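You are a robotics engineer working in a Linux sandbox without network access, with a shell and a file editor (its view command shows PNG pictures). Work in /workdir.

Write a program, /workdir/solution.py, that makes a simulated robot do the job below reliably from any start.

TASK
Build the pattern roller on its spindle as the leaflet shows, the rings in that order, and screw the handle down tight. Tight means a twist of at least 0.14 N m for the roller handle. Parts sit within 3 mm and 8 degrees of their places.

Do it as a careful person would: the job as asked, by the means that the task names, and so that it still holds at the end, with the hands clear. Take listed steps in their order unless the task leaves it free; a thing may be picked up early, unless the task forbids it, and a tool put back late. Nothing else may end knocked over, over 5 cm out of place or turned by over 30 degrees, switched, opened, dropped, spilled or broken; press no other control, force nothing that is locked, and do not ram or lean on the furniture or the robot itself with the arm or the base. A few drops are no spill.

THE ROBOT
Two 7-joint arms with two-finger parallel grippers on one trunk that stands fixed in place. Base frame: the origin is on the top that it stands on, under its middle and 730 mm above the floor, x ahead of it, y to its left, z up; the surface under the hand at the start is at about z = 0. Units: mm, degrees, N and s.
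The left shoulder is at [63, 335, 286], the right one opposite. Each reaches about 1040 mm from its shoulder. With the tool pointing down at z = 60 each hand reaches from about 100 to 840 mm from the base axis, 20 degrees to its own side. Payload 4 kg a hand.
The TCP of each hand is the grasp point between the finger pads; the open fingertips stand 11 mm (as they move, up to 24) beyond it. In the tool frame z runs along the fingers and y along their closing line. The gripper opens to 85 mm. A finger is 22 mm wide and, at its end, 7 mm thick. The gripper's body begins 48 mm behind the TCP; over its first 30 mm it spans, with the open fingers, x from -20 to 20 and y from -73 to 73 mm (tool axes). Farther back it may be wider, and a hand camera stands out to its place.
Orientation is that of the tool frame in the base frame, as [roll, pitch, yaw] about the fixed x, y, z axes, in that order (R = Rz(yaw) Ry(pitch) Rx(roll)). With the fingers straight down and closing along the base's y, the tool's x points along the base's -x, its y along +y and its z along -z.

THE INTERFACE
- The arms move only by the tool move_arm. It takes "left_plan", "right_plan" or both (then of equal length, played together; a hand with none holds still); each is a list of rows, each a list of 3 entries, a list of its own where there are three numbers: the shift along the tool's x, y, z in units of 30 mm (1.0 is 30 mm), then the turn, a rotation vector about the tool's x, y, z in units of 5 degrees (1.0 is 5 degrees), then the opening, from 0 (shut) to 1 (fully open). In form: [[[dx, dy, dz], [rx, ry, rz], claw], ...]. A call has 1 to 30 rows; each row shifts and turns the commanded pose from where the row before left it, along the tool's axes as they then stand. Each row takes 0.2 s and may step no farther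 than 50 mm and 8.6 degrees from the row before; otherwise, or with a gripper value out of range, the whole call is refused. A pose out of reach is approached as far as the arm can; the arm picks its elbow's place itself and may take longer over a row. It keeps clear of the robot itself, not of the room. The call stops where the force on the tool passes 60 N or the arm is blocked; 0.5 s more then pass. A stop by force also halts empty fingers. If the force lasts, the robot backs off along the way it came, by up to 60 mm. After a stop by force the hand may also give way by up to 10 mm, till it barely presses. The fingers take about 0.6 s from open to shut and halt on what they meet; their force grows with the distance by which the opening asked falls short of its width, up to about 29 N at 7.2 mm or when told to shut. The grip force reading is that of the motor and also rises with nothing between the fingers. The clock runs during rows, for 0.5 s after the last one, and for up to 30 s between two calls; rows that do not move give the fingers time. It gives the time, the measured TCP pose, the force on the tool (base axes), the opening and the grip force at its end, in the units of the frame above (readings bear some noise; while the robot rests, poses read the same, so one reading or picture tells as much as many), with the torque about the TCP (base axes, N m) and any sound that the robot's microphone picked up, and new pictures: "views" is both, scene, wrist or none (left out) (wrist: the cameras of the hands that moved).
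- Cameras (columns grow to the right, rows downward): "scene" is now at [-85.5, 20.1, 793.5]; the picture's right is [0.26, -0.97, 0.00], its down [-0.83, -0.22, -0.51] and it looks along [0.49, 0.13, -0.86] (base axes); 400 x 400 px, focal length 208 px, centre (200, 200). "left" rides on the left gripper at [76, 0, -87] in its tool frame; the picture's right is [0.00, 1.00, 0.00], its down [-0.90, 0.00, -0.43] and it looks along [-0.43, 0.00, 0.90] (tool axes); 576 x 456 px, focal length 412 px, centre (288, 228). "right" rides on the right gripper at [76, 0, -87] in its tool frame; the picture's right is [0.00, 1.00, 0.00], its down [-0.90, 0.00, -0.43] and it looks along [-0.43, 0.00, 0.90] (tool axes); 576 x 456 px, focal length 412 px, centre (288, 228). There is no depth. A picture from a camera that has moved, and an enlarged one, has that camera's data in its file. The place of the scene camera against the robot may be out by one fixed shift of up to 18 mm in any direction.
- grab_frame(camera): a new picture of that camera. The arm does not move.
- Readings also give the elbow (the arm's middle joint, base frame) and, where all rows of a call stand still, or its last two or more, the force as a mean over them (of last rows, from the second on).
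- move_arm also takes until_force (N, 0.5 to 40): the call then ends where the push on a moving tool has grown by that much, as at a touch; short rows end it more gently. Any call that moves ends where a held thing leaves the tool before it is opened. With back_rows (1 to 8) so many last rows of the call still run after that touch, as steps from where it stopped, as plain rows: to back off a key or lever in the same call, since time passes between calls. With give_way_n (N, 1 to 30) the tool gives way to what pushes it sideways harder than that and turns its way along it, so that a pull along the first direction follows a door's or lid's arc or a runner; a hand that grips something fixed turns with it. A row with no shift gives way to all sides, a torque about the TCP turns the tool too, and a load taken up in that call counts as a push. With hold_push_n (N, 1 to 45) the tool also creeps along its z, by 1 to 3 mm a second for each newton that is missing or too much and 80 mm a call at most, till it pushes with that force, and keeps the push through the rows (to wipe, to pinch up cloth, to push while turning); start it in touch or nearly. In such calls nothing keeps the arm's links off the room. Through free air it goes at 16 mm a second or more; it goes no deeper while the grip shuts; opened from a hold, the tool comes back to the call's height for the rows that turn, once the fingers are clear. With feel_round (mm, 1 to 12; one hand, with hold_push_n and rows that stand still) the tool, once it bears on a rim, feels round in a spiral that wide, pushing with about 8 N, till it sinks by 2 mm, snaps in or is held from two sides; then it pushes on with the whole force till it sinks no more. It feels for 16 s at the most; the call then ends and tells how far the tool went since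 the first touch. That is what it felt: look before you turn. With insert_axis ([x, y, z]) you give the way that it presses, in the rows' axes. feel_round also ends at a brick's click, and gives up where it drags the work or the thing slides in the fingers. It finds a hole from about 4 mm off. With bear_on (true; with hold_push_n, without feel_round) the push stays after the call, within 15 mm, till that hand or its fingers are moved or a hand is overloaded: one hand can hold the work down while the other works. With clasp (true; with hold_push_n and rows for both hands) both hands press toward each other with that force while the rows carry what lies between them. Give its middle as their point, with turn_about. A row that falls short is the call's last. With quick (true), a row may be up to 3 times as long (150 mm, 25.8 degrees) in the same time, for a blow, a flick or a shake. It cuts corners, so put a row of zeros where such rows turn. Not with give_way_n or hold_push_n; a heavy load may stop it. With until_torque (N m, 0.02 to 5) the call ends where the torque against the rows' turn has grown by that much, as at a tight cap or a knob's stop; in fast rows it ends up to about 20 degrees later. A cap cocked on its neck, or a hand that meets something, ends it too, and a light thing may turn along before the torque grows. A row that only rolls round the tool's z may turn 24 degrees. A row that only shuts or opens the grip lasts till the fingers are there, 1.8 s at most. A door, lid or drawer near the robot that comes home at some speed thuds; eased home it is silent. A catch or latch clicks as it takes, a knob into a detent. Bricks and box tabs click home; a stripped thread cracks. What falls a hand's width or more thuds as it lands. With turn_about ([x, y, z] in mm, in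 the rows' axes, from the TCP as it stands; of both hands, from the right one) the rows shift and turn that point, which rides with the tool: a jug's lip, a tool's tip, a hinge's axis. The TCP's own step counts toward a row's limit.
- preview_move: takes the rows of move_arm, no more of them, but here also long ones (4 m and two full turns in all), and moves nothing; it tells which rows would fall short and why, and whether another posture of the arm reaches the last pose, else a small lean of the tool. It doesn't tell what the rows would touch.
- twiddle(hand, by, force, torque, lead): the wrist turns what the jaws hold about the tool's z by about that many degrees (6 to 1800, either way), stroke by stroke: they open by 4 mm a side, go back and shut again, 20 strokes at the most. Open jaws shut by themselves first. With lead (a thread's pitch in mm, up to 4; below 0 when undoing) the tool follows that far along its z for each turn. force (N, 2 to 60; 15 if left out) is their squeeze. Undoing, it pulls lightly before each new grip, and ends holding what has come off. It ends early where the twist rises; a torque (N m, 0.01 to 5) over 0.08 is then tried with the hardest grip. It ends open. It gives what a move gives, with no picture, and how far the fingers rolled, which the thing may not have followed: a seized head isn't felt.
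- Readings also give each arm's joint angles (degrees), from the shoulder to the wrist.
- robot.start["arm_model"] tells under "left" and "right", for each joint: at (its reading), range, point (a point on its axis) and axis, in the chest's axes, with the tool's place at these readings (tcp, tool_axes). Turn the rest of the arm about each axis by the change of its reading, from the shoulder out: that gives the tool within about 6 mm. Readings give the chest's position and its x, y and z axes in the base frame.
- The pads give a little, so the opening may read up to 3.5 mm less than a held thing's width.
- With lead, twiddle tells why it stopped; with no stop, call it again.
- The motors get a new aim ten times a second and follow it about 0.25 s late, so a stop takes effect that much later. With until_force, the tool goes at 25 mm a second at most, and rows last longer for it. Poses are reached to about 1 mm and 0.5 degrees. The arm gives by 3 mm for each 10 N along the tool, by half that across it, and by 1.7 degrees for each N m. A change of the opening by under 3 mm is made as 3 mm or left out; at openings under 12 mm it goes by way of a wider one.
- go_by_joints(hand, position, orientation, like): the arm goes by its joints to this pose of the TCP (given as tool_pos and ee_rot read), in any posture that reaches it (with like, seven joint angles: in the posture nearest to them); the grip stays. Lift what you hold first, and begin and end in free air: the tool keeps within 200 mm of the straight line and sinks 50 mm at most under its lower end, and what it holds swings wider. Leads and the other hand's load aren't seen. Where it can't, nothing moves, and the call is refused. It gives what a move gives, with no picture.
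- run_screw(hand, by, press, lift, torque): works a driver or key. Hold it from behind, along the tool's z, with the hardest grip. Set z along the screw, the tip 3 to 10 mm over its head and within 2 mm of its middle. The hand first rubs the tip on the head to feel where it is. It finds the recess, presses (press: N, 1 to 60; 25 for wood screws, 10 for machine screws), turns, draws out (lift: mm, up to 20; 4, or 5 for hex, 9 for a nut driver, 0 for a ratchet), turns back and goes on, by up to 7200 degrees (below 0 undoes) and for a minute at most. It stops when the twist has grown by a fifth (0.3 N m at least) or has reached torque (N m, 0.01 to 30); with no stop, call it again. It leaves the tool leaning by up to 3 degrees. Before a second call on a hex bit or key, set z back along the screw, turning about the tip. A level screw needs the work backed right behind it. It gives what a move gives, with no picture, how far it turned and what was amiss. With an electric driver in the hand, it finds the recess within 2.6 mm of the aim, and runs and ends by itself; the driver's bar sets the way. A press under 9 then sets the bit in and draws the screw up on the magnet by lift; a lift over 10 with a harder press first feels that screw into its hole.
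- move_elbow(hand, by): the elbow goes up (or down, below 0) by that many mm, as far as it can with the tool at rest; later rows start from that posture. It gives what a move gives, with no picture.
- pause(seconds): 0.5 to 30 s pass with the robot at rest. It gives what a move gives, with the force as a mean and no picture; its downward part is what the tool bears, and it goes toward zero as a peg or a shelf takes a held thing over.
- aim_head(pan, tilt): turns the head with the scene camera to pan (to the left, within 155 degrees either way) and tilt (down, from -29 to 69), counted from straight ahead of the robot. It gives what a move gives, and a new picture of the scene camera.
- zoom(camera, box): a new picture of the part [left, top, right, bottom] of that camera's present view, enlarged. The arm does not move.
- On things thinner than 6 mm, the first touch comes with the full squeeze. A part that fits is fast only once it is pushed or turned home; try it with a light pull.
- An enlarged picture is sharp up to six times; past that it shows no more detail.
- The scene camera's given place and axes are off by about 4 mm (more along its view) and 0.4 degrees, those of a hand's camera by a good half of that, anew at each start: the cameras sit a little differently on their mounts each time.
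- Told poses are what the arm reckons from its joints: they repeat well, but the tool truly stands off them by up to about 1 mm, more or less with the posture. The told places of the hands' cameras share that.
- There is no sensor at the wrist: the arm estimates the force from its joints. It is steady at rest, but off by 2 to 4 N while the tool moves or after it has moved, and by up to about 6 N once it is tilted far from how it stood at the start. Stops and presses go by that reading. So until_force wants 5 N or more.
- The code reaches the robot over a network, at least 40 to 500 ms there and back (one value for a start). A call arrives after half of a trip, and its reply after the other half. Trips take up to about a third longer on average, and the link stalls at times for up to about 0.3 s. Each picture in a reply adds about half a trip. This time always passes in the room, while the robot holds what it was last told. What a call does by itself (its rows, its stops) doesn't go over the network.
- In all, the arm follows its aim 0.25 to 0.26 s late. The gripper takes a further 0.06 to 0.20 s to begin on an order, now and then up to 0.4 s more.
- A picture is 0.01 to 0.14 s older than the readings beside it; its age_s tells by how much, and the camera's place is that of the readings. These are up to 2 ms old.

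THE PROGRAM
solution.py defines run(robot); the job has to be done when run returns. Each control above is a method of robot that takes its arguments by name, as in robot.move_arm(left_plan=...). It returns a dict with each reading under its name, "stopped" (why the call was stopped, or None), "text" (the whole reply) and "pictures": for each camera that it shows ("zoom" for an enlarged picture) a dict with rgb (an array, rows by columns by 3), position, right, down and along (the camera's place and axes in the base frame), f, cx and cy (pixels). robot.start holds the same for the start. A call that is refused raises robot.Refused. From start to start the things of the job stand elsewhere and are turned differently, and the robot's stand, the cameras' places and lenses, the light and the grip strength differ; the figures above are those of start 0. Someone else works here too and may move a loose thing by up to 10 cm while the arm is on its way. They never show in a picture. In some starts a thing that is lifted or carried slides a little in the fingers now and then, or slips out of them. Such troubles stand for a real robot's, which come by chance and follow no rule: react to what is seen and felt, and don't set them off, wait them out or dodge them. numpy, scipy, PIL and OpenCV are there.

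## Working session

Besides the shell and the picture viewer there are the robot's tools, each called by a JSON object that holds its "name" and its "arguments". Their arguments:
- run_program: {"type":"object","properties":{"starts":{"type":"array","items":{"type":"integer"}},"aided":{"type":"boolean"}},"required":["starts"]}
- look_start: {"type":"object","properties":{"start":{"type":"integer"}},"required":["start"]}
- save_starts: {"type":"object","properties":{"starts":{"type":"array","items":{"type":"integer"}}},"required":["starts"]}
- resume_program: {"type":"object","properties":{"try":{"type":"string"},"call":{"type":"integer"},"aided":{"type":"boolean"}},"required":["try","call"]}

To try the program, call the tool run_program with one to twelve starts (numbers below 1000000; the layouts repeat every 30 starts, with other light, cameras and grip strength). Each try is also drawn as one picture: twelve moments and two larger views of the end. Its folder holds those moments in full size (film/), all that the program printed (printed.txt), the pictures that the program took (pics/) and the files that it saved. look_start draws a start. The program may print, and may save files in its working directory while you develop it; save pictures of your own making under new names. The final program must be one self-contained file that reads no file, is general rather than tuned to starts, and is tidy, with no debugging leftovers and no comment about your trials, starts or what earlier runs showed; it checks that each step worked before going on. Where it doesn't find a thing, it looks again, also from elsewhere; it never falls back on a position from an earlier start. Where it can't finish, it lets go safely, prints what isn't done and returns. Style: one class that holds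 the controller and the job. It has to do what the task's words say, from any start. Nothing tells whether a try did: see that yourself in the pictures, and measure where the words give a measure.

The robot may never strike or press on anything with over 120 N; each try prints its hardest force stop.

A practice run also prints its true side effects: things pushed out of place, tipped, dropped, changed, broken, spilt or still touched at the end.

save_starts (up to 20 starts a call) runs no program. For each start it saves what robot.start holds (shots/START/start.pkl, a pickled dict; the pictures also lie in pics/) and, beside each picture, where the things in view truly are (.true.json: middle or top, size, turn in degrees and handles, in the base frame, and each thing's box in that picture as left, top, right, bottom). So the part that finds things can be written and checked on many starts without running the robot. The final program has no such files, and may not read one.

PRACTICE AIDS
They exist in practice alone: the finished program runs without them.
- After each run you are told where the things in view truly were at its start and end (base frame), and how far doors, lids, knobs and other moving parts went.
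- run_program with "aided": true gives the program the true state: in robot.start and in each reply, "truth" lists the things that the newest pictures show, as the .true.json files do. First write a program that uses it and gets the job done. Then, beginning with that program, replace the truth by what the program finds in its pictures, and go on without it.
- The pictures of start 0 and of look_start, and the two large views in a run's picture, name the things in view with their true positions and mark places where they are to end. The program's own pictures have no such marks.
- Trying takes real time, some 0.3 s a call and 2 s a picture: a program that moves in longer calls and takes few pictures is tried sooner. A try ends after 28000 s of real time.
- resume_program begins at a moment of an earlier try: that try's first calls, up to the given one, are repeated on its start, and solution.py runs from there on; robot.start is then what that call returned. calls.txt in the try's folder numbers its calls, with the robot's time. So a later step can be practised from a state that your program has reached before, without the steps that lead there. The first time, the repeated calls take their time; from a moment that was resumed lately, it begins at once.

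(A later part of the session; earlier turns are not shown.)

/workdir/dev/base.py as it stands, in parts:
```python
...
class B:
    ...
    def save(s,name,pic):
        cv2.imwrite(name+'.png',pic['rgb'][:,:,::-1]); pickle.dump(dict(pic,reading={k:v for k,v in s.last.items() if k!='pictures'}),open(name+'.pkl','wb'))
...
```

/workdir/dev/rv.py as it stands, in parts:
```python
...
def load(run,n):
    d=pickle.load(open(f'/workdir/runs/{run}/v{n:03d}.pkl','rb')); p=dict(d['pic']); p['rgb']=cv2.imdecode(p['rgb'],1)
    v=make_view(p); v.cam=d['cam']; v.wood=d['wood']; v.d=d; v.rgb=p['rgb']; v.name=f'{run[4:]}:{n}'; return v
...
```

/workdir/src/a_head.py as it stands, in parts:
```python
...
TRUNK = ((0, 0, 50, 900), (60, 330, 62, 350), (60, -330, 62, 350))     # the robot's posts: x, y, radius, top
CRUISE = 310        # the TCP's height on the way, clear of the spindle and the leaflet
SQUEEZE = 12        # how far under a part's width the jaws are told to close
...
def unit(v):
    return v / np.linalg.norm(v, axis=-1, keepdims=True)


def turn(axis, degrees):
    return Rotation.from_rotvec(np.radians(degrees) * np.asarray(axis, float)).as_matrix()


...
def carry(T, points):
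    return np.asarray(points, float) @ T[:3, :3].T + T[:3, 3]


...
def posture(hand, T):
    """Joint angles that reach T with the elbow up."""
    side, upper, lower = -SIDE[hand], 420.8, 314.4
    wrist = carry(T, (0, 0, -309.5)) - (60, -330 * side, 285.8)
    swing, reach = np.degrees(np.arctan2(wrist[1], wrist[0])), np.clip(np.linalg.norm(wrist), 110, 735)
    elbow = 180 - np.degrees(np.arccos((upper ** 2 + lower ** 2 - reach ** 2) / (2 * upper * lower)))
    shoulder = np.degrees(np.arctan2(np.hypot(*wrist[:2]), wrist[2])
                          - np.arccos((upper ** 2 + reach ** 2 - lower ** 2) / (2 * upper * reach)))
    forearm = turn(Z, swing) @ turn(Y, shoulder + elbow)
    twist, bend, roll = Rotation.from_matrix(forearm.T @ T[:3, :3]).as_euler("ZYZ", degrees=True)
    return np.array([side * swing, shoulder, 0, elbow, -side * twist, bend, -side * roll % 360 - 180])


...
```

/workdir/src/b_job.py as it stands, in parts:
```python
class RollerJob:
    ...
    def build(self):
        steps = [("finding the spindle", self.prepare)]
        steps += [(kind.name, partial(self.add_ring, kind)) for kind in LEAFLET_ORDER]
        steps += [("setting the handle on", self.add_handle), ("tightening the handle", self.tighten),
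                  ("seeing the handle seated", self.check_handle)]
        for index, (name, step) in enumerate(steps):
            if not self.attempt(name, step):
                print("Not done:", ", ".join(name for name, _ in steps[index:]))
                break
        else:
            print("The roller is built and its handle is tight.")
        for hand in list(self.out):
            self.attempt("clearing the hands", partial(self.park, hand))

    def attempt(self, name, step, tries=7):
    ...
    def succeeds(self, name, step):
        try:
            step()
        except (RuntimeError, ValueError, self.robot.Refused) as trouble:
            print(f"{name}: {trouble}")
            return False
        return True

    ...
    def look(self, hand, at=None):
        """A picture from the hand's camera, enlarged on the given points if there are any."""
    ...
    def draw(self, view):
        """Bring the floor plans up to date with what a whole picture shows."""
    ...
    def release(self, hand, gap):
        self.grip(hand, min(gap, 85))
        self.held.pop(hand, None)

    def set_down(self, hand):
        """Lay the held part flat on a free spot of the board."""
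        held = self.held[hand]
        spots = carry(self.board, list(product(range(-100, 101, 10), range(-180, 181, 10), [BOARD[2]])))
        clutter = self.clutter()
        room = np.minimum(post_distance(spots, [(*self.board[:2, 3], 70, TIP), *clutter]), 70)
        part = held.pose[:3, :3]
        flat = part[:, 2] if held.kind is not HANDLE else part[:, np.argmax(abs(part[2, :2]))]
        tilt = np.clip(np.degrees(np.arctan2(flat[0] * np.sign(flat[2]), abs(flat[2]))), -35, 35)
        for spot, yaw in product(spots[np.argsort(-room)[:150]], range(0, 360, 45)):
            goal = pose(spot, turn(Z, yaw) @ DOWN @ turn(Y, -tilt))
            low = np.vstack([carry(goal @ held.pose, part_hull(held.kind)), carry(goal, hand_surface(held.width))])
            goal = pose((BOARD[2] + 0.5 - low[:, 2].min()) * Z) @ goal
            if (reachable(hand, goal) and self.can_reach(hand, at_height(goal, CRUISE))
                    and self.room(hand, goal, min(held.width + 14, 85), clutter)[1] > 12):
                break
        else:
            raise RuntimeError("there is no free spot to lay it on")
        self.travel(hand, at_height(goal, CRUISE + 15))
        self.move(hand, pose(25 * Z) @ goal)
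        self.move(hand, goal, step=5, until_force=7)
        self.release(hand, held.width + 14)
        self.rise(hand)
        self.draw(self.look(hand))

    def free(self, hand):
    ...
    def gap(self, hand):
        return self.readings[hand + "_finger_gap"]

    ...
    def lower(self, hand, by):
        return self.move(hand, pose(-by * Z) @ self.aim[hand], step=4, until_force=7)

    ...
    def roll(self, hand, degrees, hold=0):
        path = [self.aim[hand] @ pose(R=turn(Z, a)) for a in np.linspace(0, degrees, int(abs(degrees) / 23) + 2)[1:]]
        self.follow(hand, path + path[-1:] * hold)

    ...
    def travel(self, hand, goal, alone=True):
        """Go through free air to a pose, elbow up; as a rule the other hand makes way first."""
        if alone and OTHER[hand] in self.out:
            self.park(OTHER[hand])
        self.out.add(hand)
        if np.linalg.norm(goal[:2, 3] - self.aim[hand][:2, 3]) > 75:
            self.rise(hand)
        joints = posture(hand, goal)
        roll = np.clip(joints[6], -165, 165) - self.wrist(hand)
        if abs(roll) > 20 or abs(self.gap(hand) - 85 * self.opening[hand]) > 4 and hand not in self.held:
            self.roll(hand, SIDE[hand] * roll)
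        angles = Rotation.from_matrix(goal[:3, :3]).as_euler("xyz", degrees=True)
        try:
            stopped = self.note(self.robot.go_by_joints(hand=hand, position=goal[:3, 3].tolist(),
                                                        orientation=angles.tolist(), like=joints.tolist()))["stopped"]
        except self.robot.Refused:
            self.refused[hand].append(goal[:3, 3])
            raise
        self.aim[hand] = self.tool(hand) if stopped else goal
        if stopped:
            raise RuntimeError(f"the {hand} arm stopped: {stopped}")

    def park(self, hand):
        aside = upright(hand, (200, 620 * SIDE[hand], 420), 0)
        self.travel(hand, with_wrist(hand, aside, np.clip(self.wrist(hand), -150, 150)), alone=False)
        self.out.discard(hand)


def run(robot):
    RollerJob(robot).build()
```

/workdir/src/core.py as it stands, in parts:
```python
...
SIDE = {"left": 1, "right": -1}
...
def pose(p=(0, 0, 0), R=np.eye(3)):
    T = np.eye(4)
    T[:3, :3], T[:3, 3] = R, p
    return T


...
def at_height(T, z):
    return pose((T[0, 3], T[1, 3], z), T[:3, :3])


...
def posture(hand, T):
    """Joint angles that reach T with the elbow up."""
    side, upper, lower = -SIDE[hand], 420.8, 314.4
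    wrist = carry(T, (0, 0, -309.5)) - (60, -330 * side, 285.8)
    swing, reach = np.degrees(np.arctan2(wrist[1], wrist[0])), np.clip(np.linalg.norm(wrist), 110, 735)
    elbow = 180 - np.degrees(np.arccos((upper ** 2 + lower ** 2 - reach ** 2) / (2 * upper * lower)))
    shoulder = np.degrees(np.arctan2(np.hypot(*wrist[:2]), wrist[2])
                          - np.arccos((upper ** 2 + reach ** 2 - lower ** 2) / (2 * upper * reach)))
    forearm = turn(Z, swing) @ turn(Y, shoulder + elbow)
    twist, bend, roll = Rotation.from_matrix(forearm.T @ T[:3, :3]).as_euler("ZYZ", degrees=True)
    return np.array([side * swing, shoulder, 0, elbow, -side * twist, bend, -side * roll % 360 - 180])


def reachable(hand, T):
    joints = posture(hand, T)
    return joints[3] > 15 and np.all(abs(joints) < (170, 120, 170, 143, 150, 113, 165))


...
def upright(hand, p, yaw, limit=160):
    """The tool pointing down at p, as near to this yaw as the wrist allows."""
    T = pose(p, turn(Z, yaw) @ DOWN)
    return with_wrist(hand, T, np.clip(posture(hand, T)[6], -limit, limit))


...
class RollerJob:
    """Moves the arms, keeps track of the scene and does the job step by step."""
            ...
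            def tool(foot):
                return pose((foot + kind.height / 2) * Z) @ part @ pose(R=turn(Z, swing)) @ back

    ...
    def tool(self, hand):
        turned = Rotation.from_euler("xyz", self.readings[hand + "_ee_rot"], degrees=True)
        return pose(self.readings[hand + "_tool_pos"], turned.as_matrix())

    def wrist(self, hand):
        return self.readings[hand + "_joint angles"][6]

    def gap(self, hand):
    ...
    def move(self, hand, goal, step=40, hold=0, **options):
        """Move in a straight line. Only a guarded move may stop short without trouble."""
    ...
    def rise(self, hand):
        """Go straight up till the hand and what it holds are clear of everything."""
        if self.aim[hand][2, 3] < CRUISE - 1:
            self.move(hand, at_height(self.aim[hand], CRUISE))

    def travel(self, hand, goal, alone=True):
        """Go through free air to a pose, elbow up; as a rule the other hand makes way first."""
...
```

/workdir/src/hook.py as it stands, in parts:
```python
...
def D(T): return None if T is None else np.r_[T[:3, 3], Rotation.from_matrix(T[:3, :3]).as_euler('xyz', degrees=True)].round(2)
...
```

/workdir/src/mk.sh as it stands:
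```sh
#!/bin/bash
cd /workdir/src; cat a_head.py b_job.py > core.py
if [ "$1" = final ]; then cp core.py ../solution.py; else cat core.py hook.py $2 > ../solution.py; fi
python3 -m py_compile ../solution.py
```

```bash
cd /workdir && head -12 runs/029_start1047/printed.txt | cut -c1-260; sed -n '222,250p' runs/028_start1047/calls.txt | awk '{printf "%s:%s:%s  ", $1,$2,$4}'; echo; python3 - <<'EOF'
import pickle,glob,numpy as np
for f in sorted(glob.glob('/workdir/runs/02[134]*/state*.pkl')):
    try: d,_=pickle.load(open(f,'rb'))
    except Exception as e: continue
    for h in('left','right'):
        j=d['readings'][h+'_joint angles']
        if j[5]<0 or abs(j[2])>45 or abs(j[4])>60: print(f[14:],h,j)
EOF
```

```text
start [ 310.1 -186.8  309.7  170.1   20.  -116.1] j [-63.5, 42.0, -117.1, 114.6, -154.6, -68.8, 5.5] model [   6.   -6.    0.  116.  -24.   70. -112.] elbow [171.2, -584.9, 601.9] gap 45.6
left [ 199.8  620.   420.  -179.8    0.  -158.6] [-36.9, 0.5, 28.4, 85.3, -0.5, 94.3, -136.1]
goal posture [  48.    7.    0.  101.  -18.   57. -155.]
refused [ 310.1 -186.8  312.7  170.1   20.  -116.1] True it found no way there; nothing moved
refused [ 293.    50.   320.   170.1   20.  -116.1] True it found no way there; nothing moved
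step [ 309.8 -171.4  310.3  170.1   20.  -116.1] j [-61.2, 40.5, -116.0, 114.2, -155.1, -67.4, 4.4] model [   9.   -5.    0.  116.  -24.   68. -115.] elbow [177.0, -572.0, 610.0] gap 45.6
refused [ 293.    50.   320.   170.1   20.  -116.1] True it found no way there; nothing moved
step [ 309.  -156.6  310.9  170.1   20.  -116.2] j [-58.8, 39.0, -114.9, 113.9, -155.5, -66.0, 3.2] model [  13.   -5.    0.  115.  -24.   67. -118.] elbow [182.1, -559.9, 616.8] gap 45.6
refused [ 293.    50.   320.   170.1   20.  -116.1] True it found no way there; nothing moved
step [ 308.  -141.4  311.9  170.1   20.  -116.1] j [-56.2, 37.5, -113.7, 113.3, -156.1, -64.9, 2.1] model [  16.   -5.    0.  115.  -24.   66. -121.] elbow [188.0, -547.0, 623.0] gap 45.6
refused [ 293.    50.   320.   170.1   20.  -116.1] True it found no way there; nothing moved
step [ 306.6 -126.4  312.1  170.1   20.  -116.2] j [-53.6, 36.1, -112.3, 112.9, -156.5, -63.6, 1.0] model [  19.   -4.    0.  114.  -23.   65. -125.] elbow [192.8, -534.0, 629.0] gap 45.6
222:364.7:move_arm  223:365.8:move_arm  224:366.9:move_arm  225:368.1:move_arm  226:369.2:move_arm  227:370.2:move_arm  228:373.0:move_arm  229:374.3:move_arm  230:376.6:go_by_joints  231:376.7:zoom  232:379.3:move_arm  233:383.0:go_by_joints  234:383.2:grab_frame  235:383.6:zoom  236:386.1:move_arm  237:386.2:zoom  238:389.2:move_arm  239:391.3:go_by_joints  240:393.4:move_arm  241:393.6:zoom  242:394.8:move_arm  243:396.9:move_arm  244:398.4:move_arm  245:399.7:move_arm  246:401.0:move_arm  247:402.9:move_arm  248:404.6:move_arm  249:406.9:move_arm  250:408.6:move_arm  
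021_start67/state00.pkl right [120.5, -28.9, 74.0, 95.3, 27.8, 92.9, 132.8]
021_start70/state00.pkl right [106.6, -31.0, 60.3, 95.4, 27.0, 100.0, 134.8]
021_start72/state00.pkl right [118.7, -37.6, 64.0, 100.5, 33.6, 96.7, 124.3]
021_start73/state00.pkl right [-31.1, 30.2, -69.9, 79.8, 28.2, 89.0, 143.5]
021_start74/state00.pkl right [-27.9, 19.8, -67.5, 85.8, 18.2, 86.5, 140.7]
021_start80/state00.pkl right [32.2, 13.9, 62.6, 91.9, -12.4, 81.8, -148.5]
021_start80/state11.pkl left [31.4, 29.0, -45.1, 80.5, 19.0, 78.3, 83.4]
021_start82/state00.pkl right [-23.9, 17.3, -60.0, 85.1, 14.9, 86.1, 144.1]
023_start100/state00.pkl right [103.6, -31.7, 57.8, 96.3, 26.8, 100.6, 135.1]
023_start100/state12.pkl right [10.4, 23.7, -52.7, 91.9, 19.3, 73.4, -135.4]
023_start105/state00.pkl right [-28.4, 30.3, -66.8, 80.5, 27.6, 86.9, 143.3]
023_start105/state12.pkl right [9.6, 47.5, -86.7, 84.1, 47.5, 91.3, 5.6]
023_start106/state00.pkl left [25.2, 16.8, 55.2, 80.9, -13.7, 89.4, -151.0]
023_start106/state12.pkl right [20.2, 52.8, -92.1, 81.1, 53.3, 97.0, 17.5]
023_start107/state00.pkl left [115.7, -28.0, 71.3, 95.8, 26.5, 93.7, 135.1]
023_start90/state00.pkl right [-10.1, 18.6, -47.3, 85.7, 13.6, 81.7, 142.4]
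023_start90/state12.pkl right [18.6, 54.0, -90.0, 75.7, 55.1, 98.1, 16.0]
023_start91/state00.pkl right [32.2, 20.6, 67.9, 89.4, -19.2, 82.8, -143.2]
023_start91/state12.pkl right [2.0, 53.9, -100.7, 90.7, 53.1, 98.2, 89.8]
023_start92/state00.pkl left [120.2, -32.9, 80.5, 85.5, 32.9, 98.9, 144.3]
023_start92/state12.pkl right [27.3, 56.3, -87.1, 65.8, 58.0, 100.9, 91.1]
023_start93/state00.pkl right [20.5, 19.6, 57.4, 81.1, -16.5, 88.1, -144.1]
023_start93/state11.pkl left [28.9, 33.2, -45.4, 74.4, 22.4, 81.5, 87.0]
023_start93/state12.pkl left [95.9, 49.4, 90.0, 79.3, -50.0, 96.5, -3.1]
023_start95/state12.pkl right [10.6, 51.0, -91.3, 83.1, 51.3, 95.8, 1.9]
023_start96/state00.pkl right [-48.8, 23.2, -91.3, 87.3, 23.3, 92.9, 138.6]
023_start96/state12.pkl right [17.2, 31.9, -57.1, 83.8, 27.0, 78.6, -54.8]
023_start98/state00.pkl right [-50.0, 32.2, -90.1, 81.9, 32.4, 96.9, 144.2]
023_start98/state12.pkl right [7.3, 27.0, -59.9, 91.1, 23.8, 75.9, -65.7]
023_start99/state00.pkl left [-9.3, 19.8, -48.6, 83.8, 14.9, 82.9, 140.6]
023_start99/state00.pkl right [-32.3, 20.3, -70.8, 90.6, 19.3, 82.8, 140.2]
023_start99/state12.pkl right [12.0, 48.9, -92.9, 88.6, 48.5, 93.5, -9.3]
024_start102/state00.pkl right [107.7, -30.7, 61.3, 95.0, 27.0, 99.7, 134.7]
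024_start102/state10.pkl right [8.4, 29.6, -60.2, 67.6, 25.5, 96.0, -28.0]
024_start108/state12.pkl right [20.2, 52.9, -92.9, 81.8, 53.6, 96.9, 16.3]
024_start109/state00.pkl left [124.3, -27.2, 96.3, 93.6, 27.3, 83.8, 149.8]
024_start109/state12.pkl right [27.1, 53.2, -80.8, 65.7, 52.6, 97.1, 33.2]
024_start114/state12.pkl right [9.8, 52.2, -93.2, 83.8, 52.3, 96.0, 3.4]
024_start115/state00.pkl right [119.2, -28.8, 72.8, 94.6, 27.4, 94.0, 133.5]
024_start115/state12.pkl left [97.1, 48.4, 101.5, 94.0, -47.8, 96.5, -8.5]
024_start116/state00.pkl left [-53.8, 26.3, -81.0, 90.0, 26.2, 86.0, 152.1]
024_start117/state00.pkl right [-22.2, 18.7, -59.9, 86.2, 16.2, 84.4, 142.0]
024_start117/state12.pkl left [105.9, 12.5, 70.8, 106.1, -12.5, 70.2, 125.9]
024_start118/state12.pkl right [29.1, 31.9, -52.4, 81.3, 25.4, 79.0, -132.7]
024_start119/state00.pkl left [126.6, -42.6, 62.0, 98.0, 37.9, 102.4, 117.2]
024_start119/state12.pkl left [105.8, 48.3, 112.8, 105.7, -43.6, 96.0, -1.5]
024_start137/state00.pkl left [-47.6, 14.5, -60.4, 84.1, 12.6, 88.7, 167.7]
024_start137/state12.pkl right [32.3, 42.6, -55.3, 65.6, 33.6, 87.1, -67.0]
024_start97/state00.pkl right [115.0, -28.2, 73.4, 101.4, 27.0, 87.6, 135.0]
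024_start97/state12.pkl left [97.7, 47.4, 100.4, 94.1, -46.7, 95.2, -4.5]
```

```bash
cd /workdir && python3 - <<'EOF'
import json,sys,numpy as np
sys.path.insert(0,'src'); from core import *
np.set_printoptions(precision=1,suppress=True)
def cam(f):
    j=json.load(open(f)); return pose(j['position'],Rotation.from_matrix(np.column_stack([j[k] for k in('right','down','along')])).as_matrix())
r='runs/028_start1047/pics/'
lens=pose((76,0,-87),Rotation.from_matrix(np.column_stack([(0,1,0),(-.901,0,-.434),(-.434,0,.901)])).as_matrix())
for f in ('272_right','273_zoom','275_zoom','279_zoom'):
    T=cam(r+f+'.json')@np.linalg.inv(lens)
    print(f,T[:3,3],Rotation.from_matrix(T[:3,:3]).as_euler('xyz',degrees=True),posture('right',T),posture('right',at_height(T,310)))
np.save('/tmp/ready.npy',T)
open('src/x6.py','w').write('''
def run(robot):
    J = RollerJob.__new__(RollerJob); _J[0] = J
    J.robot = robot; J.readings = dict(robot.start); J.aim = {h: J.tool(h) for h in SIDE}
    h = 'right'; J.opening = {'left': 1, 'right': 60 / 85}
    J.out = {h}; J.held = {}; J.refused = {h: []}
    def st(tag): print(tag, J.readings['time_s'], D(J.tool(h)).round(), 'j', np.round(J.readings[h + '_joint angles']), 'model', posture(h, J.tool(h)).round())
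    st('start')
    ready = np.array(%r)
    J.travel(h, at_height(ready, 310)); st('travel')
    J.move(h, ready, hold=1); st('ready')
    J.move(h, ready @ pose(38 * Z)); st('near')
    J.move(h, ready); st('ready')
    J.rise(h); st('risen')
''' % T.tolist())
EOF
src/mk.sh dev x6.py
```

```text
272_right [ 313.1 -155.8  309. ] [179.8  -0.2 -45. ] [ 34.8   0.9   0.  105.4   0.2  73.9 -79.8] [ 34.8   0.8   0.  105.3   0.2  74.1 -79.8]
273_zoom [ 313.1 -155.6  309. ] [179.8  -0.2 -45. ] [ 34.8   0.9   0.  105.4   0.2  73.9 -79.9] [ 34.8   0.9   0.  105.2   0.2  74.1 -79.9]
275_zoom [ 313.4 -156.4  308.8] [-180.    -0.2 -125.3] [  34.5    0.9    0.   105.4    0.1   73.9 -159.8] [  34.5    0.8    0.   105.2    0.1   74.1 -159.8]
279_zoom [ 311.3 -186.7   94. ] [ 170.    19.8 -116.2] [  6.1  21.3   0.  139.7 -54.   27.6 -70.2] [   6.1   -5.5    0.   115.5  -23.6   69.6 -112.2]
```

{"name": "resume_program", "arguments": {"try": "028_start1047", "call": 237}}

```text
start 1047: the program ran to its end; ended at 396 s after 6 calls; force stops 0; side effects: none; picture: runs/030_start1047/film.png
truly, at the start (base frame, mm): blue guide ring middle [211.0, -71.0, 17.0], turned -49.0 degrees; leaf pattern ring middle [157.0, 276.0, 20.0], turned 11.0 degrees; daisy pattern ring middle [209.0, 36.0, 20.0], turned 71.0 degrees; wave pattern ring middle [379.0, 59.0, 20.0], turned -81.0 degrees; leaf pattern ring middle [224.0, 160.0, 20.0], turned -166.0 degrees; daisy pattern ring middle [317.0, 183.0, 20.0], turned -89.0 degrees; wave pattern ring middle [310.0, -154.0, 16.0], turned -157.0 degrees; blue guide ring middle [361.0, 334.0, 5.0], turned -165.0 degrees; brass collar middle [320.0, -25.0, 17.0], turned 130.0 degrees; roller handle middle [398.0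, 169.0, 24.0], turned 130.0 degrees; roller spindle middle [293.0, 75.0, 121.0], turned -90.0 degrees; pattern roller leaflet middle [577.0, 263.0, 133.0], turned -89.0 degrees; green guide ring middle [383.0, 255.0, 17.0], turned -90.0 degrees; green guide ring middle [383.0, -105.0, 17.0], turned -90.0 degrees; pattern roller ware board middle [293.0, 75.0, 34.0], turned -90.0 degrees
truly, at the end (base frame, mm): blue guide ring middle [293.0, 75.0, 96.0], turned 90.0 degrees; leaf pattern ring middle [293.0, 75.0, 153.0], turned -1.0 degrees; daisy pattern ring middle [293.0, 75.0, 123.0], turned -90.0 degrees; wave pattern ring middle [293.0, 75.0, 138.0], turned 1.0 degrees; leaf pattern ring middle [293.0, 75.0, 108.0], turned 90.0 degrees; daisy pattern ring middle [293.0, 75.0, 168.0], turned -90.0 degrees; wave pattern ring middle [310.0, -154.0, 16.0], turned -157.0 degrees; blue guide ring middle [361.0, 334.0, 5.0], turned -165.0 degrees; brass collar middle [320.0, -25.0, 17.0], turned 130.0 degrees; roller handle middle [398.0, 169.0, 24.0], turned 130.0 degrees; green guide ring middle [383.0, -105.0, 17.0], turned -90.0 degrees; roller spindle middle [293.0, 75.0, 121.0], turned -90.0 degrees; pattern roller ware board middle [293.0, 75.0, 34.0], turned -90.0 degrees
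start 386.2 [ 312. -156.  310. -180.    0. -125.] j [  37.    0.    3.  106.    0.   74. -160.] model [  35.    1.    0.  106.    0.   74. -160.]
travel 390.2 [ 311. -187.  310.  170.   20. -116.] j [   9.   -6.    3.  116.  -24.   70. -112.] model [   6.   -6.    0.  116.  -24.   70. -112.]
ready 392.4 [ 311. -187.   94.  170.   20. -116.] j [ -1.  22.  -8. 140. -50.  25. -74.] model [  6.  21.   0. 140. -54.  28. -70.]
near 393.4 [ 311. -173.   58.  170.   20. -116.] j [ -5.  30. -18. 141. -64.  14. -63.] model [  9.  29.   0. 141. -73.  23. -52.]
ready 394.4 [ 312. -187.   94.  170.   20. -116.] j [ -0.  22.  -8. 140. -51.  25. -74.] model [  6.  21.   0. 140. -54.  28. -70.]
risen 396.3 [ 311. -188.  310.  170.   20. -116.] j [   6.   -6.    0.  116.  -24.   70. -112.] model [   6.   -6.    0.  116.  -24.   70. -112.]
```

```bash
cd /workdir && python3 - <<'EOF'
p='src/a_head.py'; s=open(p).read()
def rep(old,new):
    global s
    assert s.count(old)==1,(s.count(old),old)
    s=s.replace(old,new)
rep("CRUISE = 310 ","WRIST = 309.5       # from the wrist's bend to the TCP\nCRUISE = 310 ")
rep("carry(T, (0, 0, -309.5))","carry(T, -WRIST * Z)")
open(p,'w').write(s)
p='src/b_job.py'; s=open(p).read()
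rep("""            print("The roller is built and its handle is tight.")
""","""            print("The roller is built and its handle is tight.")
        for hand in list(self.held):
            self.succeeds("letting go", partial(self.let_go, hand, 0))
""")
rep("""        self.move(hand, goal, step=5, until_force=7)
        self.release(hand, held.width + 14)
        self.rise(hand)
        self.draw(self.look(hand))
""","""        self.let_go(hand, goal[2, 3])
        self.draw(self.look(hand))

    def let_go(self, hand, z):
        \"\"\"Lower the hand till it touches or is at this height, open it and lift it.\"\"\"
        self.lower(hand, self.aim[hand][2, 3] - z)
        self.release(hand, self.held[hand].width + 14)
        self.rise(hand)
""")
rep("""        self.out.add(hand)
        if np.linalg.norm(goal[:2, 3] - self.aim[hand][:2, 3]) > 75:
""","""        self.out.add(hand)
        if self.readings[hand + "_joint angles"][5] < 0:
            self.turn_wrist_over(hand)
        if np.linalg.norm(goal[:2, 3] - self.aim[hand][:2, 3]) > 75:
""")
rep("""            self.roll(hand, SIDE[hand] * roll)
        angles =""","""            self.roll(hand, SIDE[hand] * roll)
        self.swing(hand, goal, joints)

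    def turn_wrist_over(self, hand):
        \"\"\"A wrist that passes through straight may come out bent backward. Stretch it high up and turn it over.\"\"\"
        self.rise(hand)
        joints, T = np.array(self.readings[hand + "_joint angles"]), self.tool(hand)
        wrist = carry(T, -WRIST * Z)
        hinge = unit(np.cross(T[:3, 2], wrist - self.readings[hand + "_elbow"]))
        stretched = pose(wrist, turn(hinge, abs(joints[5]) - 6) @ T[:3, :3]) @ pose(WRIST * Z)
        joints[5] = np.copysign(6, joints[5])
        self.swing(hand, stretched, joints)
        if joints[5] < 0:
            joints[4:6] = joints[4] - np.copysign(180, joints[4]), 6
            self.swing(hand, stretched @ pose(R=turn(Z, 180)), joints)

    def swing(self, hand, goal, joints):
        \"\"\"Go by the joints to a pose, in the posture nearest to these angles.\"\"\"
        angles =""")
open(p,'w').write(s)
EOF
cat > src/x7.py <<'EOF'

def run(robot):
    J = RollerJob.__new__(RollerJob); _J[0] = J
    J.robot = robot; J.readings = dict(robot.start); J.aim = {h: J.tool(h) for h in SIDE}
    h = 'right'; J.opening = {'left': 1, 'right': 34 / 85}
    J.out = {h}; J.held = {h: SimpleNamespace(width=46)}; J.refused = {h: []}
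    def st(tag): print(tag, J.readings['time_s'], D(J.tool(h)).round(), 'j', np.round(J.readings[h + '_joint angles']), 'model', posture(h, J.tool(h)).round(), 'gap', J.gap(h))
    sw = J.swing
    def swing(hand, goal, joints):
        print('  to', D(goal).round(), joints.round()); sw(hand, goal, joints); st('  swung')
    J.swing = swing
    st('start')
    here = J.aim[h]
    J.travel(h, pose((293, 50, 320), here[:3, :3])); st('there')
    J.travel(h, pose((310, -100, 320), here[:3, :3])); st('back')
    J.let_go(h, 0); st('let go')
EOF
src/mk.sh dev x7.py; grep -n "swing" src/b_job.py | cut -c1-140
```

```text
276:        swing = 40 * SIDE[hand] * np.copysign(1, posture(hand, middle)[6] - self.wrist(hand))
277:        self.travel(hand, middle @ pose(R=turn(Z, -swing)))
284:        self.roll(hand, 2 * swing, hold=1)
312:        turns = [turn(Z, swing) for swing in range(0, 90, 10)] if kind is HANDLE else [np.eye(3)]
386:        for swing in range(0, 360, 90 if kind in RINGS else 10):
388:                return pose((foot + kind.height / 2) * Z) @ part @ pose(R=turn(Z, swing)) @ back
666:        self.swing(hand, goal, joints)
676:        self.swing(hand, stretched, joints)
679:            self.swing(hand, stretched @ pose(R=turn(Z, 180)), joints)
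681:    def swing(self, hand, goal, joints):
```

{"name": "resume_program", "arguments": {"try": "028_start1047", "call": 248}}

```text
start 1047: the program crashed; ended at 409 s after 2 calls; force stops 0; side effects: pin wave1 is still touched; picture: runs/031_start1047/film.png
truly, at the start (base frame, mm): blue guide ring middle [211.0, -71.0, 17.0], turned -49.0 degrees; leaf pattern ring middle [157.0, 276.0, 20.0], turned 11.0 degrees; daisy pattern ring middle [209.0, 36.0, 20.0], turned 71.0 degrees; wave pattern ring middle [379.0, 59.0, 20.0], turned -81.0 degrees; leaf pattern ring middle [224.0, 160.0, 20.0], turned -166.0 degrees; daisy pattern ring middle [317.0, 183.0, 20.0], turned -89.0 degrees; wave pattern ring middle [310.0, -154.0, 16.0], turned -157.0 degrees; blue guide ring middle [361.0, 334.0, 5.0], turned -165.0 degrees; brass collar middle [320.0, -25.0, 17.0], turned 130.0 degrees; roller handle middle [398.0, 169.0, 24.0], turned 130.0 degrees; roller spindle middle [293.0, 75.0, 121.0], turned -90.0 degrees; pattern roller leaflet middle [577.0, 263.0, 133.0], turned -89.0 degrees; green guide ring middle [383.0, 255.0, 17.0], turned -90.0 degrees; green guide ring middle [383.0, -105.0, 17.0], turned -90.0 degrees; pattern roller ware board middle [293.0, 75.0, 34.0], turned -90.0 degrees
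truly, at the end (base frame, mm): blue guide ring middle [293.0, 75.0, 96.0], turned 90.0 degrees; daisy pattern ring middle [293.0, 75.0, 168.0], turned -90.0 degrees; wave pattern ring middle [450.0, -13.0, 554.0], turned 161.0 degrees; blue guide ring middle [361.0, 334.0, 5.0], turned -165.0 degrees; brass collar middle [320.0, -25.0, 17.0], turned 130.0 degrees; roller handle middle [398.0, 169.0, 24.0], turned 130.0 degrees
start 404.3 [ 310. -187.  310.  170.   20. -116.] j [ -64.   42. -117.  115. -155.  -69.    6.] model [   6.   -6.    0.  116.  -24.   70. -112.] gap 45.6
  to [ 444.  -27.  556.  139.   80. -157.] [ -64.   42. -117.  115. -155.   -6.    6.]
  swung 408.3 [ 443.  -26.  556.  139.   80. -157.] j [ -62.   43. -118.  114. -149.   -7.   -1.] model [  6.  -6.   0. 116. -94.  58. -78.] gap 45.6
  to [ 444.  -27.  556. -139.  -80.   23.] [ -64.   42. -117.  115.   25.    6.    6.]
Traceback (most recent call last):
  File "solution.py", line 1364, in run
    J.travel(h, pose((293, 50, 320), here[:3, :3])); st('there')
    ~~~~~~~~^^^^^^^^^^^^^^^^^^^^^^^^^^^^^^^^^^^^^^^
  File "solution.py", line 1301, in g
    try: r = f(self, *a, **k)
             ~^^^^^^^^^^^^^^^
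  File "solution.py", line 1215, in travel
    self.turn_wrist_over(hand)
    ~~~~~~~~~~~~~~~~~~~~^^^^^^
  File "solution.py", line 1235, in turn_wrist_over
    self.swing(hand, stretched @ pose(R=turn(Z, 180)), joints)
    ~~~~~~~~~~^^^^^^^^^^^^^^^^^^^^^^^^^^^^^^^^^^^^^^^^^^^^^^^^
  File "solution.py", line 1360, in swing
    print('  to', D(goal).round(), joints.round()); sw(hand, goal, joints); st('  swung')
                                                    ~~^^^^^^^^^^^^^^^^^^^^
  File "solution.py", line 1241, in swing
    stopped = self.note(self.robot.go_by_joints(hand=hand, position=goal[:3, 3].tolist(),
                        ~~~~~~~~~~~~~~~~~~~~~~~^^^^^^^^^^^^^^^^^^^^^^^^^^^^^^^^^^^^^^^^^^
Refused: it found no way there; nothing moved
```

```bash
cd /workdir && cat > src/x7.py <<'EOF'

def run(robot):
    J = RollerJob.__new__(RollerJob); _J[0] = J
    J.robot = robot; J.readings = dict(robot.start); J.aim = {h: J.tool(h) for h in SIDE}
    h = 'right'; J.opening = {'left': 1, 'right': 34 / 85}
    J.out = {h}; J.held = {h: SimpleNamespace(width=46)}; J.refused = {h: []}
    q = lambda: np.array(J.readings[h + '_joint angles'])
    def st(tag): print(tag, J.readings['time_s'], D(J.tool(h)).round(), 'j', q().round(), 'gap', J.gap(h))
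    W = lambda j: turn(Z, -j[0]) @ turn(Y, j[1]) @ turn(Z, 180 - j[2])
    def go(goal, joints, tag):
        try: J.swing(h, goal, np.array(joints)); st(tag + ' ok'); return True
        except robot.Refused: print(tag, 'refused', np.round(joints)); return False
    def wr(a, b, c, tag):
        T = J.tool(h)
        goal = pose(carry(T, -WRIST * Z), T[:3, :3] @ W(q()[4:]).T @ W((a, b, c))) @ pose(WRIST * Z)
        return go(goal, [*q()[:4], a, b, c], tag)
    st('start'); here = J.aim[h]; q0 = q()
    goal = pose((293, 50, 320), here[:3, :3])
    def reset(): return wr(q0[4], -6, q0[6], 'reset')
    reset()
    if go(goal, posture(h, goal), 'C direct'): return
    if wr(q0[4], 6, q0[6], 'D through'): reset()
    if wr(0, 0, q0[6], 'E j5 to 0'): reset()
    if wr(25, 6, q0[6], 'F as before'): reset()
    wr(q0[4], -6, 90, 'roll')
    if wr(25, 6, -90, 'A no turn'):
        if go(goal, posture(h, goal), 'A goal'): return
    reset()
    for a in (-110, -65, -20): wr(a, 0, q0[6], 'B step')
    wr(-20, 30, q0[6], 'B bend')
    go(goal, posture(h, goal), 'B goal')
EOF
src/mk.sh dev x7.py
```

```text
(no output)
```

{"name": "resume_program", "arguments": {"try": "028_start1047", "call": 248}}

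```text
start 1047: the program ran to its end; ended at 440 s after 14 calls; force stops 0; side effects: pin wave1 is still touched; picture: runs/032_start1047/film.png
truly, at the start (base frame, mm): blue guide ring middle [211.0, -71.0, 17.0], turned -49.0 degrees; leaf pattern ring middle [157.0, 276.0, 20.0], turned 11.0 degrees; daisy pattern ring middle [209.0, 36.0, 20.0], turned 71.0 degrees; wave pattern ring middle [379.0, 59.0, 20.0], turned -81.0 degrees; leaf pattern ring middle [224.0, 160.0, 20.0], turned -166.0 degrees; daisy pattern ring middle [317.0, 183.0, 20.0], turned -89.0 degrees; wave pattern ring middle [310.0, -154.0, 16.0], turned -157.0 degrees; blue guide ring middle [361.0, 334.0, 5.0], turned -165.0 degrees; brass collar middle [320.0, -25.0, 17.0], turned 130.0 degrees; roller handle middle [398.0, 169.0, 24.0], turned 130.0 degrees; roller spindle middle [293.0, 75.0, 121.0], turned -90.0 degrees; pattern roller leaflet middle [577.0, 263.0, 133.0], turned -89.0 degrees; green guide ring middle [383.0, 255.0, 17.0], turned -90.0 degrees; green guide ring middle [383.0, -105.0, 17.0], turned -90.0 degrees; pattern roller ware board middle [293.0, 75.0, 34.0], turned -90.0 degrees
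truly, at the end (base frame, mm): blue guide ring middle [293.0, 75.0, 96.0], turned 90.0 degrees; daisy pattern ring middle [293.0, 75.0, 168.0], turned -90.0 degrees; wave pattern ring middle [307.0, 8.0, 507.0], turned 0.0 degrees; blue guide ring middle [361.0, 334.0, 5.0], turned -165.0 degrees; brass collar middle [320.0, -25.0, 17.0], turned 130.0 degrees; roller handle middle [398.0, 169.0, 24.0], turned 130.0 degrees; roller spindle middle [293.0, 75.0, 121.0], turned -90.0 degrees
start 404.3 [ 310. -187.  310.  170.   20. -116.] j [ -64.   42. -117.  115. -155.  -69.    6.] gap 45.6
reset ok 408.3 [ 448.  -29.  554.  144.   80. -153.] j [ -63.   43. -117.  114. -147.   -6.   -1.] gap 45.6
C direct refused [  48.    7.    0.  101.  -18.   57. -155.]
D through ok 410.1 [457. -32. 621.  53.  82. 115.] j [ -63.   42. -117.  114. -146.    6.   -3.] gap 45.6
reset ok 411.7 [ 449.  -29.  557.  140.   80. -157.] j [ -62.   43. -118.  114. -144.   -7.   -4.] gap 45.6
E j5 to 0 refused [ -62.   43. -118.  114.    0.    0.    6.]
F as before refused [ -62.   43. -118.  114.   25.    6.    6.]
roll ok 417.1 [445. -26. 561. -97.  12. -26.] j [ -62.   44. -118.  114. -143.   -6.   79.] gap 45.6
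A no turn refused [ -62.   44. -118.  114.   25.    6.  -90.]
reset ok 422.3 [ 439.  -24.  563.  131.   81. -164.] j [ -62.   44. -118.  114. -155.   -6.    6.] gap 45.6
B step ok 425.6 [446. -25. 594. -90.  53. -26.] j [ -62.   43. -118.  115. -124.    0.   19.] gap 45.6
B step ok 429.6 [447. -26. 592. -91.   7. -26.] j [ -62.   43. -118.  115. -105.   -0.   46.] gap 45.6
B step ok 434.8 [446. -25. 593. -91. -38. -25.] j [ -62.   44. -118.  115.  -78.   -1.   64.] gap 45.6
B bend ok 439.4 [ 307.   -7.  511. -109.  -33.   11.] j [ -62.   44. -118.  115.  -20.   30.    6.] gap 45.6
B goal refused [  48.    7.    0.  101.  -18.   57. -155.]
```

```bash
cd /workdir && cat > dev/fk.py <<'EOF'
import sys,numpy as np
sys.path.insert(0,'/workdir/src'); from core import *
np.set_printoptions(precision=0,suppress=True,linewidth=200)
def fk(hand,q,s3=1):
    s=-SIDE[hand]
    T=pose((60,-330*s,285.8),turn(Z,s*q[0])@turn(Y,q[1]))@pose(420.8*Z,turn(Z,s3*s*q[2])@turn(Y,q[3]))
    return T@pose(314.4*Z,turn(Z,-s*q[4])@turn(Y,q[5])@turn(Z,180-s*q[6]))@pose(309.5*Z)
def dev(h,a,b,s3):
    a,b=np.array(a,float),np.array(b,float)
    P=np.array([fk(h,a+(b-a)*t,s3)[:3,3] for t in np.linspace(0,1,41)]); d=P[-1]-P[0]
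    t=np.clip((P-P[0])@d/max(d@d,1e-9),0,1)
    return round(np.linalg.norm(P-P[0]-t[:,None]*d,axis=1).max()),round(min(P[0,2],P[-1,2])-P[:,2].min())
if __name__=='__main__':
  for s3 in(1,-1):
    T=fk('right',[-63.5,42,-117.1,114.6,-154.6,-68.8,5.5],s3); print(s3,T[:3,3],Rotation.from_matrix(T[:3,:3]).as_euler('xyz',degrees=True))
    T=fk('left',[-36.9,0.5,28.4,85.3,-0.5,94.3,-136.1],s3); print(s3,T[:3,3],Rotation.from_matrix(T[:3,:3]).as_euler('xyz',degrees=True))
  g=[48,7,0,101,-18,57,-155]
  for n,a,b in (('B goal',[-62,44,-118,115,-20,30,6],g),('C',[-63,43,-117,114,-147,-6,-1],g),('F',[-62,43,-118,114,-144,-7,-4],[-62,43,-118,114,25,6,6]),
              ('3mm',[-63.5,42,-117.1,114.6,-154.6,-68.8,5.5],[6,-6,0,116,-24,70,-112])):
    print(n,dev('right',a,b,-1),dev('right',a,b,1))
EOF
python3 dev/fk.py
```

```text
1 [-189. -262.  449.] [-117.    3.   12.]
1 [373. 375. 420.] [-179.    0.  145.]
-1 [ 329. -186.  302.] [ 170.   20. -116.]
-1 [195. 616. 420.] [-180.    0. -159.]
B goal (67, 66) (636, 105)
C (164, 3) (801, 22)
F (33, 0) (33, 3)
3mm (280, 25) (689, 0)
```

```bash
cd /workdir && python3 - <<'EOF'
p='src/a_head.py'; s=open(p).read()
def rep(old,new):
    global s
    assert s.count(old)==1,(s.count(old),old)
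    s=s.replace(old,new)
rep("WRIST = 309.5       # from the wrist's bend to the TCP\n","SHOULDER = (60, 330, 285.8)     # the left one\nLINKS = (420.8, 314.4, 309.5)   # from shoulder to elbow, to wrist, to TCP\n")
rep("""    side, upper, lower = -SIDE[hand], 420.8, 314.4
    wrist = carry(T, -WRIST * Z) - (60, -330 * side, 285.8)
""","""    side, (upper, lower, last) = -SIDE[hand], LINKS
    wrist = carry(T, -last * Z) - np.multiply(SHOULDER, (1, -side, 1))
""")
rep('''def reachable(hand, T):''','''def tool_pose(hand, joints):
    """The tool's pose at these joint angles."""
    side = -SIDE[hand]
    angles = joints * (side, 1, -side, 1, -side, 1, -side)
    T = pose(np.multiply(SHOULDER, (1, -side, 1)))
    for twist, bend, length in zip(angles[::2], angles[1::2], LINKS):
        T = T @ pose(R=turn(Z, twist) @ turn(Y, bend)) @ pose(length * Z)
    return T @ pose(R=turn(Z, angles[6] + 180))


def reachable(hand, T):''')
open(p,'w').write(s)
p='src/b_job.py'; s=open(p).read()
a=s.index("    def turn_wrist_over"); b=s.index("    def swing(")
s=s[:a]+'''    def turn_wrist_over(self, hand):
        """Bring a wrist that is bent backward into its usual posture, in small steps with the hand stretched out."""
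        self.rise(hand)
        start, end = self.joints(hand), posture(hand, upright(hand, (400, 200 * SIDE[hand], 420), 180))
        way = np.array([start, start, end, end])
        way[1:3, 5], way[:, 6] = 15, start[6]
        for a, b in zip(way, way[1:]):
            for joints in np.linspace(a, b, int(abs(b - a).max() / 30) + 2)[1:]:
                self.go_by_joints(hand, tool_pose(hand, joints), joints)

'''+s[b:]
rep("self.swing(hand, goal, joints)","self.go_by_joints(hand, goal, joints)")
rep("    def swing(self, hand, goal, joints):\n        \"\"\"Go by the joints to a pose, in the posture nearest to these angles.\"\"\"","    def go_by_joints(self, hand, goal, joints):\n        \"\"\"Go to a pose, in the posture nearest to these joint angles.\"\"\"")
rep("""self.readings[hand + "_joint angles"][5] < 0""","self.joints(hand)[5] < 0")
rep("""    def wrist(self, hand):
        return self.readings[hand + "_joint angles"][6]
""","""    def joints(self, hand):
        return np.array(self.readings[hand + "_joint angles"], float)

    def wrist(self, hand):
        return self.joints(hand)[6]
""")
open(p,'w').write(s)
EOF
cat > src/x7.py <<'EOF'

def run(robot):
    J = RollerJob.__new__(RollerJob); _J[0] = J
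    J.robot = robot; J.readings = dict(robot.start); J.aim = {h: J.tool(h) for h in SIDE}
    h = 'right'; J.opening = {'left': 1, 'right': 34 / 85}
    J.out = {h}; J.held = {h: SimpleNamespace(width=46)}; J.refused = {h: []}
    def st(tag): print(tag, J.readings['time_s'], D(J.tool(h))[:3].round(), 'j', J.joints(h).round(), 'gap', J.gap(h))
    sw = J.go_by_joints
    def go(hand, goal, joints):
        try: sw(hand, goal, joints); st('  ' + str(joints.round()))
        except robot.Refused: print('  REFUSED', joints.round())
    J.go_by_joints = go
    st('start')
    here = J.aim[h]
    J.travel(h, pose((293, 50, 320), here[:3, :3])); st('there')
    J.travel(h, pose((250, -100, 320), here[:3, :3])); st('back')
    J.let_go(h, 0); st('let go')
EOF
src/mk.sh dev x7.py; cd src && python3 - <<'EOF'
from core import *
np.set_printoptions(precision=1,suppress=True)
for h,q in (('right',[-63.5,42,-117.1,114.6,-154.6,-68.8,5.5]),('left',[-36.9,0.5,28.4,85.3,-0.5,94.3,-136.1])):
    T=tool_pose(h,np.array(q)); print(T[:3,3],Rotation.from_matrix(T[:3,:3]).as_euler('xyz',degrees=True))
    print(abs(tool_pose(h,posture(h,T))-T).max(), posture(h, upright(h, (400, 200 * SIDE[h], 420), 180)))
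EOF
```

```text
[ 329.1 -186.5  301.9] [ 170.1   20.  -116.1]
1.1368683772161603e-13 [ 20.9   6.9   0.   78.3  -0.   94.7 -20.9]
[195.2 616.2 420.4] [-179.8    0.2 -158.6]
5.684341886080802e-14 [ 20.9   6.9   0.   78.3   0.   94.7 -20.9]
```

{"name": "resume_program", "arguments": {"try": "028_start1047", "call": 248}}

```text
start 1047: the program ran to its end; ended at 460 s after 20 calls; force stops 0; side effects: none; picture: runs/033_start1047/film.png
truly, at the start (base frame, mm): blue guide ring middle [211.0, -71.0, 17.0], turned -49.0 degrees; leaf pattern ring middle [157.0, 276.0, 20.0], turned 11.0 degrees; daisy pattern ring middle [209.0, 36.0, 20.0], turned 71.0 degrees; wave pattern ring middle [379.0, 59.0, 20.0], turned -81.0 degrees; leaf pattern ring middle [224.0, 160.0, 20.0], turned -166.0 degrees; daisy pattern ring middle [317.0, 183.0, 20.0], turned -89.0 degrees; wave pattern ring middle [310.0, -154.0, 16.0], turned -157.0 degrees; blue guide ring middle [361.0, 334.0, 5.0], turned -165.0 degrees; brass collar middle [320.0, -25.0, 17.0], turned 130.0 degrees; roller handle middle [398.0, 169.0, 24.0], turned 130.0 degrees; roller spindle middle [293.0, 75.0, 121.0], turned -90.0 degrees; pattern roller leaflet middle [577.0, 263.0, 133.0], turned -89.0 degrees; green guide ring middle [383.0, 255.0, 17.0], turned -90.0 degrees; green guide ring middle [383.0, -105.0, 17.0], turned -90.0 degrees; pattern roller ware board middle [293.0, 75.0, 34.0], turned -90.0 degrees
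truly, at the end (base frame, mm): blue guide ring middle [293.0, 75.0, 96.0], turned 90.0 degrees; leaf pattern ring middle [293.0, 75.0, 153.0], turned -1.0 degrees; daisy pattern ring middle [293.0, 75.0, 123.0], turned -90.0 degrees; wave pattern ring middle [293.0, 75.0, 138.0], turned 1.0 degrees; leaf pattern ring middle [293.0, 75.0, 108.0], turned 90.0 degrees; daisy pattern ring middle [293.0, 75.0, 168.0], turned -90.0 degrees; wave pattern ring middle [250.0, -82.0, 20.0], turned -153.0 degrees; blue guide ring middle [361.0, 334.0, 5.0], turned -165.0 degrees; brass collar middle [320.0, -25.0, 17.0], turned 130.0 degrees; roller handle middle [398.0, 169.0, 24.0], turned 130.0 degrees; roller spindle middle [293.0, 75.0, 121.0], turned -90.0 degrees; green guide ring middle [383.0, -105.0, 17.0], turned -90.0 degrees; pattern roller ware board middle [293.0, 75.0, 34.0], turned -90.0 degrees
start 404.3 [ 310. -187.  310.] j [ -64.   42. -117.  115. -155.  -69.    6.] gap 45.6
  [ -64.   42. -117.  115. -155.  -41.    6.] 406.6 [402. -84. 382.] j [ -60.   44. -114.  113. -150.  -41.    4.] gap 45.6
  [ -64.   42. -117.  115. -155.  -13.    6.] 408.9 [458. -32. 511.] j [ -59.   44. -114.  113. -147.  -13.    1.] gap 45.6
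  [ -64.   42. -117.  115. -155.   15.    6.] 411.3 [484. -44. 657.] j [ -61.   43. -113.  113. -149.   16.    2.] gap 45.6
  [ -49.   36.  -98.  109. -129.   15.    6.] 413.4 [535.  14. 590.] j [ -47.   36.  -93.  107. -124.   16.    1.] gap 45.6
  [ -35.   30.  -78.  103. -103.   15.    6.] 415.5 [570.  51. 526.] j [ -32.   31.  -74.  101. -100.   17.    3.] gap 45.6
  [-21.  24. -59.  96. -77.  15.   6.] 417.7 [604.  58. 486.] j [-20.  26. -58.  95. -77.  14.   6.] gap 45.6
  [ -7.  19. -39.  90. -52.  15.   6.] 419.9 [641.  35. 494.] j [ -7.  20. -39.  90. -51.  15.   6.] gap 45.6
  [  7.  13. -20.  84. -26.  15.   6.] 422.1 [667. -10. 554.] j [  8.  13. -19.  84. -25.  16.   4.] gap 45.6
  [21.  7.  0. 78. -0. 15.  6.] 424.3 [668. -84. 638.] j [20.  6. -3. 79.  3. 21.  2.] gap 45.6
  [21.  7.  0. 78.  0. 42.  6.] 426.6 [ 631. -112.  545.] j [17.  7. -4. 78.  1. 42.  5.] gap 45.6
  [21.  7.  0. 78.  0. 68.  6.] 428.9 [ 529. -151.  453.] j [17.  7. -4. 78.  1. 68.  5.] gap 45.6
  [21.  7.  0. 78. -0. 95.  6.] 431.1 [ 400. -200.  420.] j [17.  7. -5. 78.  1. 95.  5.] gap 45.6
  [  48.    7.    0.  101.  -18.   57. -155.] 439.2 [293.  50. 320.] j [  49.    7.    1.  100.  -18.   57. -155.] gap 45.6
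there 439.2 [293.  50. 320.] j [  49.    7.    1.  100.  -18.   57. -155.] gap 45.6
  [  30.  -11.    0.  118.  -22.   63. -137.] 441.0 [ 250. -100.  321.] j [  29.  -11.   -1.  118.  -22.   63. -136.] gap 45.6
back 441.0 [ 250. -100.  321.] j [  29.  -11.   -1.  118.  -22.   63. -136.] gap 45.6
let go 459.6 [ 248. -100.  310.] j [ -16.  -13.  -36.  118.  -31.   67. -124.] gap 60.4
```

```bash
cd /workdir/src && python3 - <<'EOF'
from core import *
np.set_printoptions(precision=0,suppress=True)
for endp in ((400,200,420),(300,100,420),(280,50,420),(300,0,400)):
  out=[]
  for h in SIDE:
    for q in ([-63.5,42,-117.1,114.6,-154.6,-68.8,5.5],[100,40,115,114,155,-69,0],[70,30,60,114,-170,-65,0],[-20,25,-70,120,-160,-60,100],[0,20,-40,118,170,-70,100]):
        start=np.array(q,float); end=posture(h,upright(h,(endp[0],endp[1]*SIDE[h],endp[2]),180))
        way=np.array([start,start,end,end]); way[1:3,5],way[:,6]=15,start[6]
        P=np.array([tool_pose(h,j)[:3,3] for a,b in zip(way,way[1:]) for j in np.linspace(a,b,12)])*(1,SIDE[h],1)
        out.append(np.r_[P.min(0),P.max(0)])
  out=np.array(out); print(endp,'min',out[:,:3].min(0),'max',out[:,3:].max(0),'first',out[5])
EOF
```

```text
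(400, 200, 420) min [ 190. -111.  179.] max [737. 346. 674.] first [329. -59. 302. 684. 200. 674.]
(300, 100, 420) min [ 190. -172.  179.] max [694. 346. 672.] first [ 300. -169.  302.  520.  186.  672.]
(280, 50, 420) min [ 190. -217.  179.] max [689. 346. 673.] first [ 280. -217.  302.  500.  186.  673.]
(300, 0, 400) min [ 190. -251.  179.] max [693. 346. 657.] first [ 300. -251.  302.  507.  186.  657.]
```

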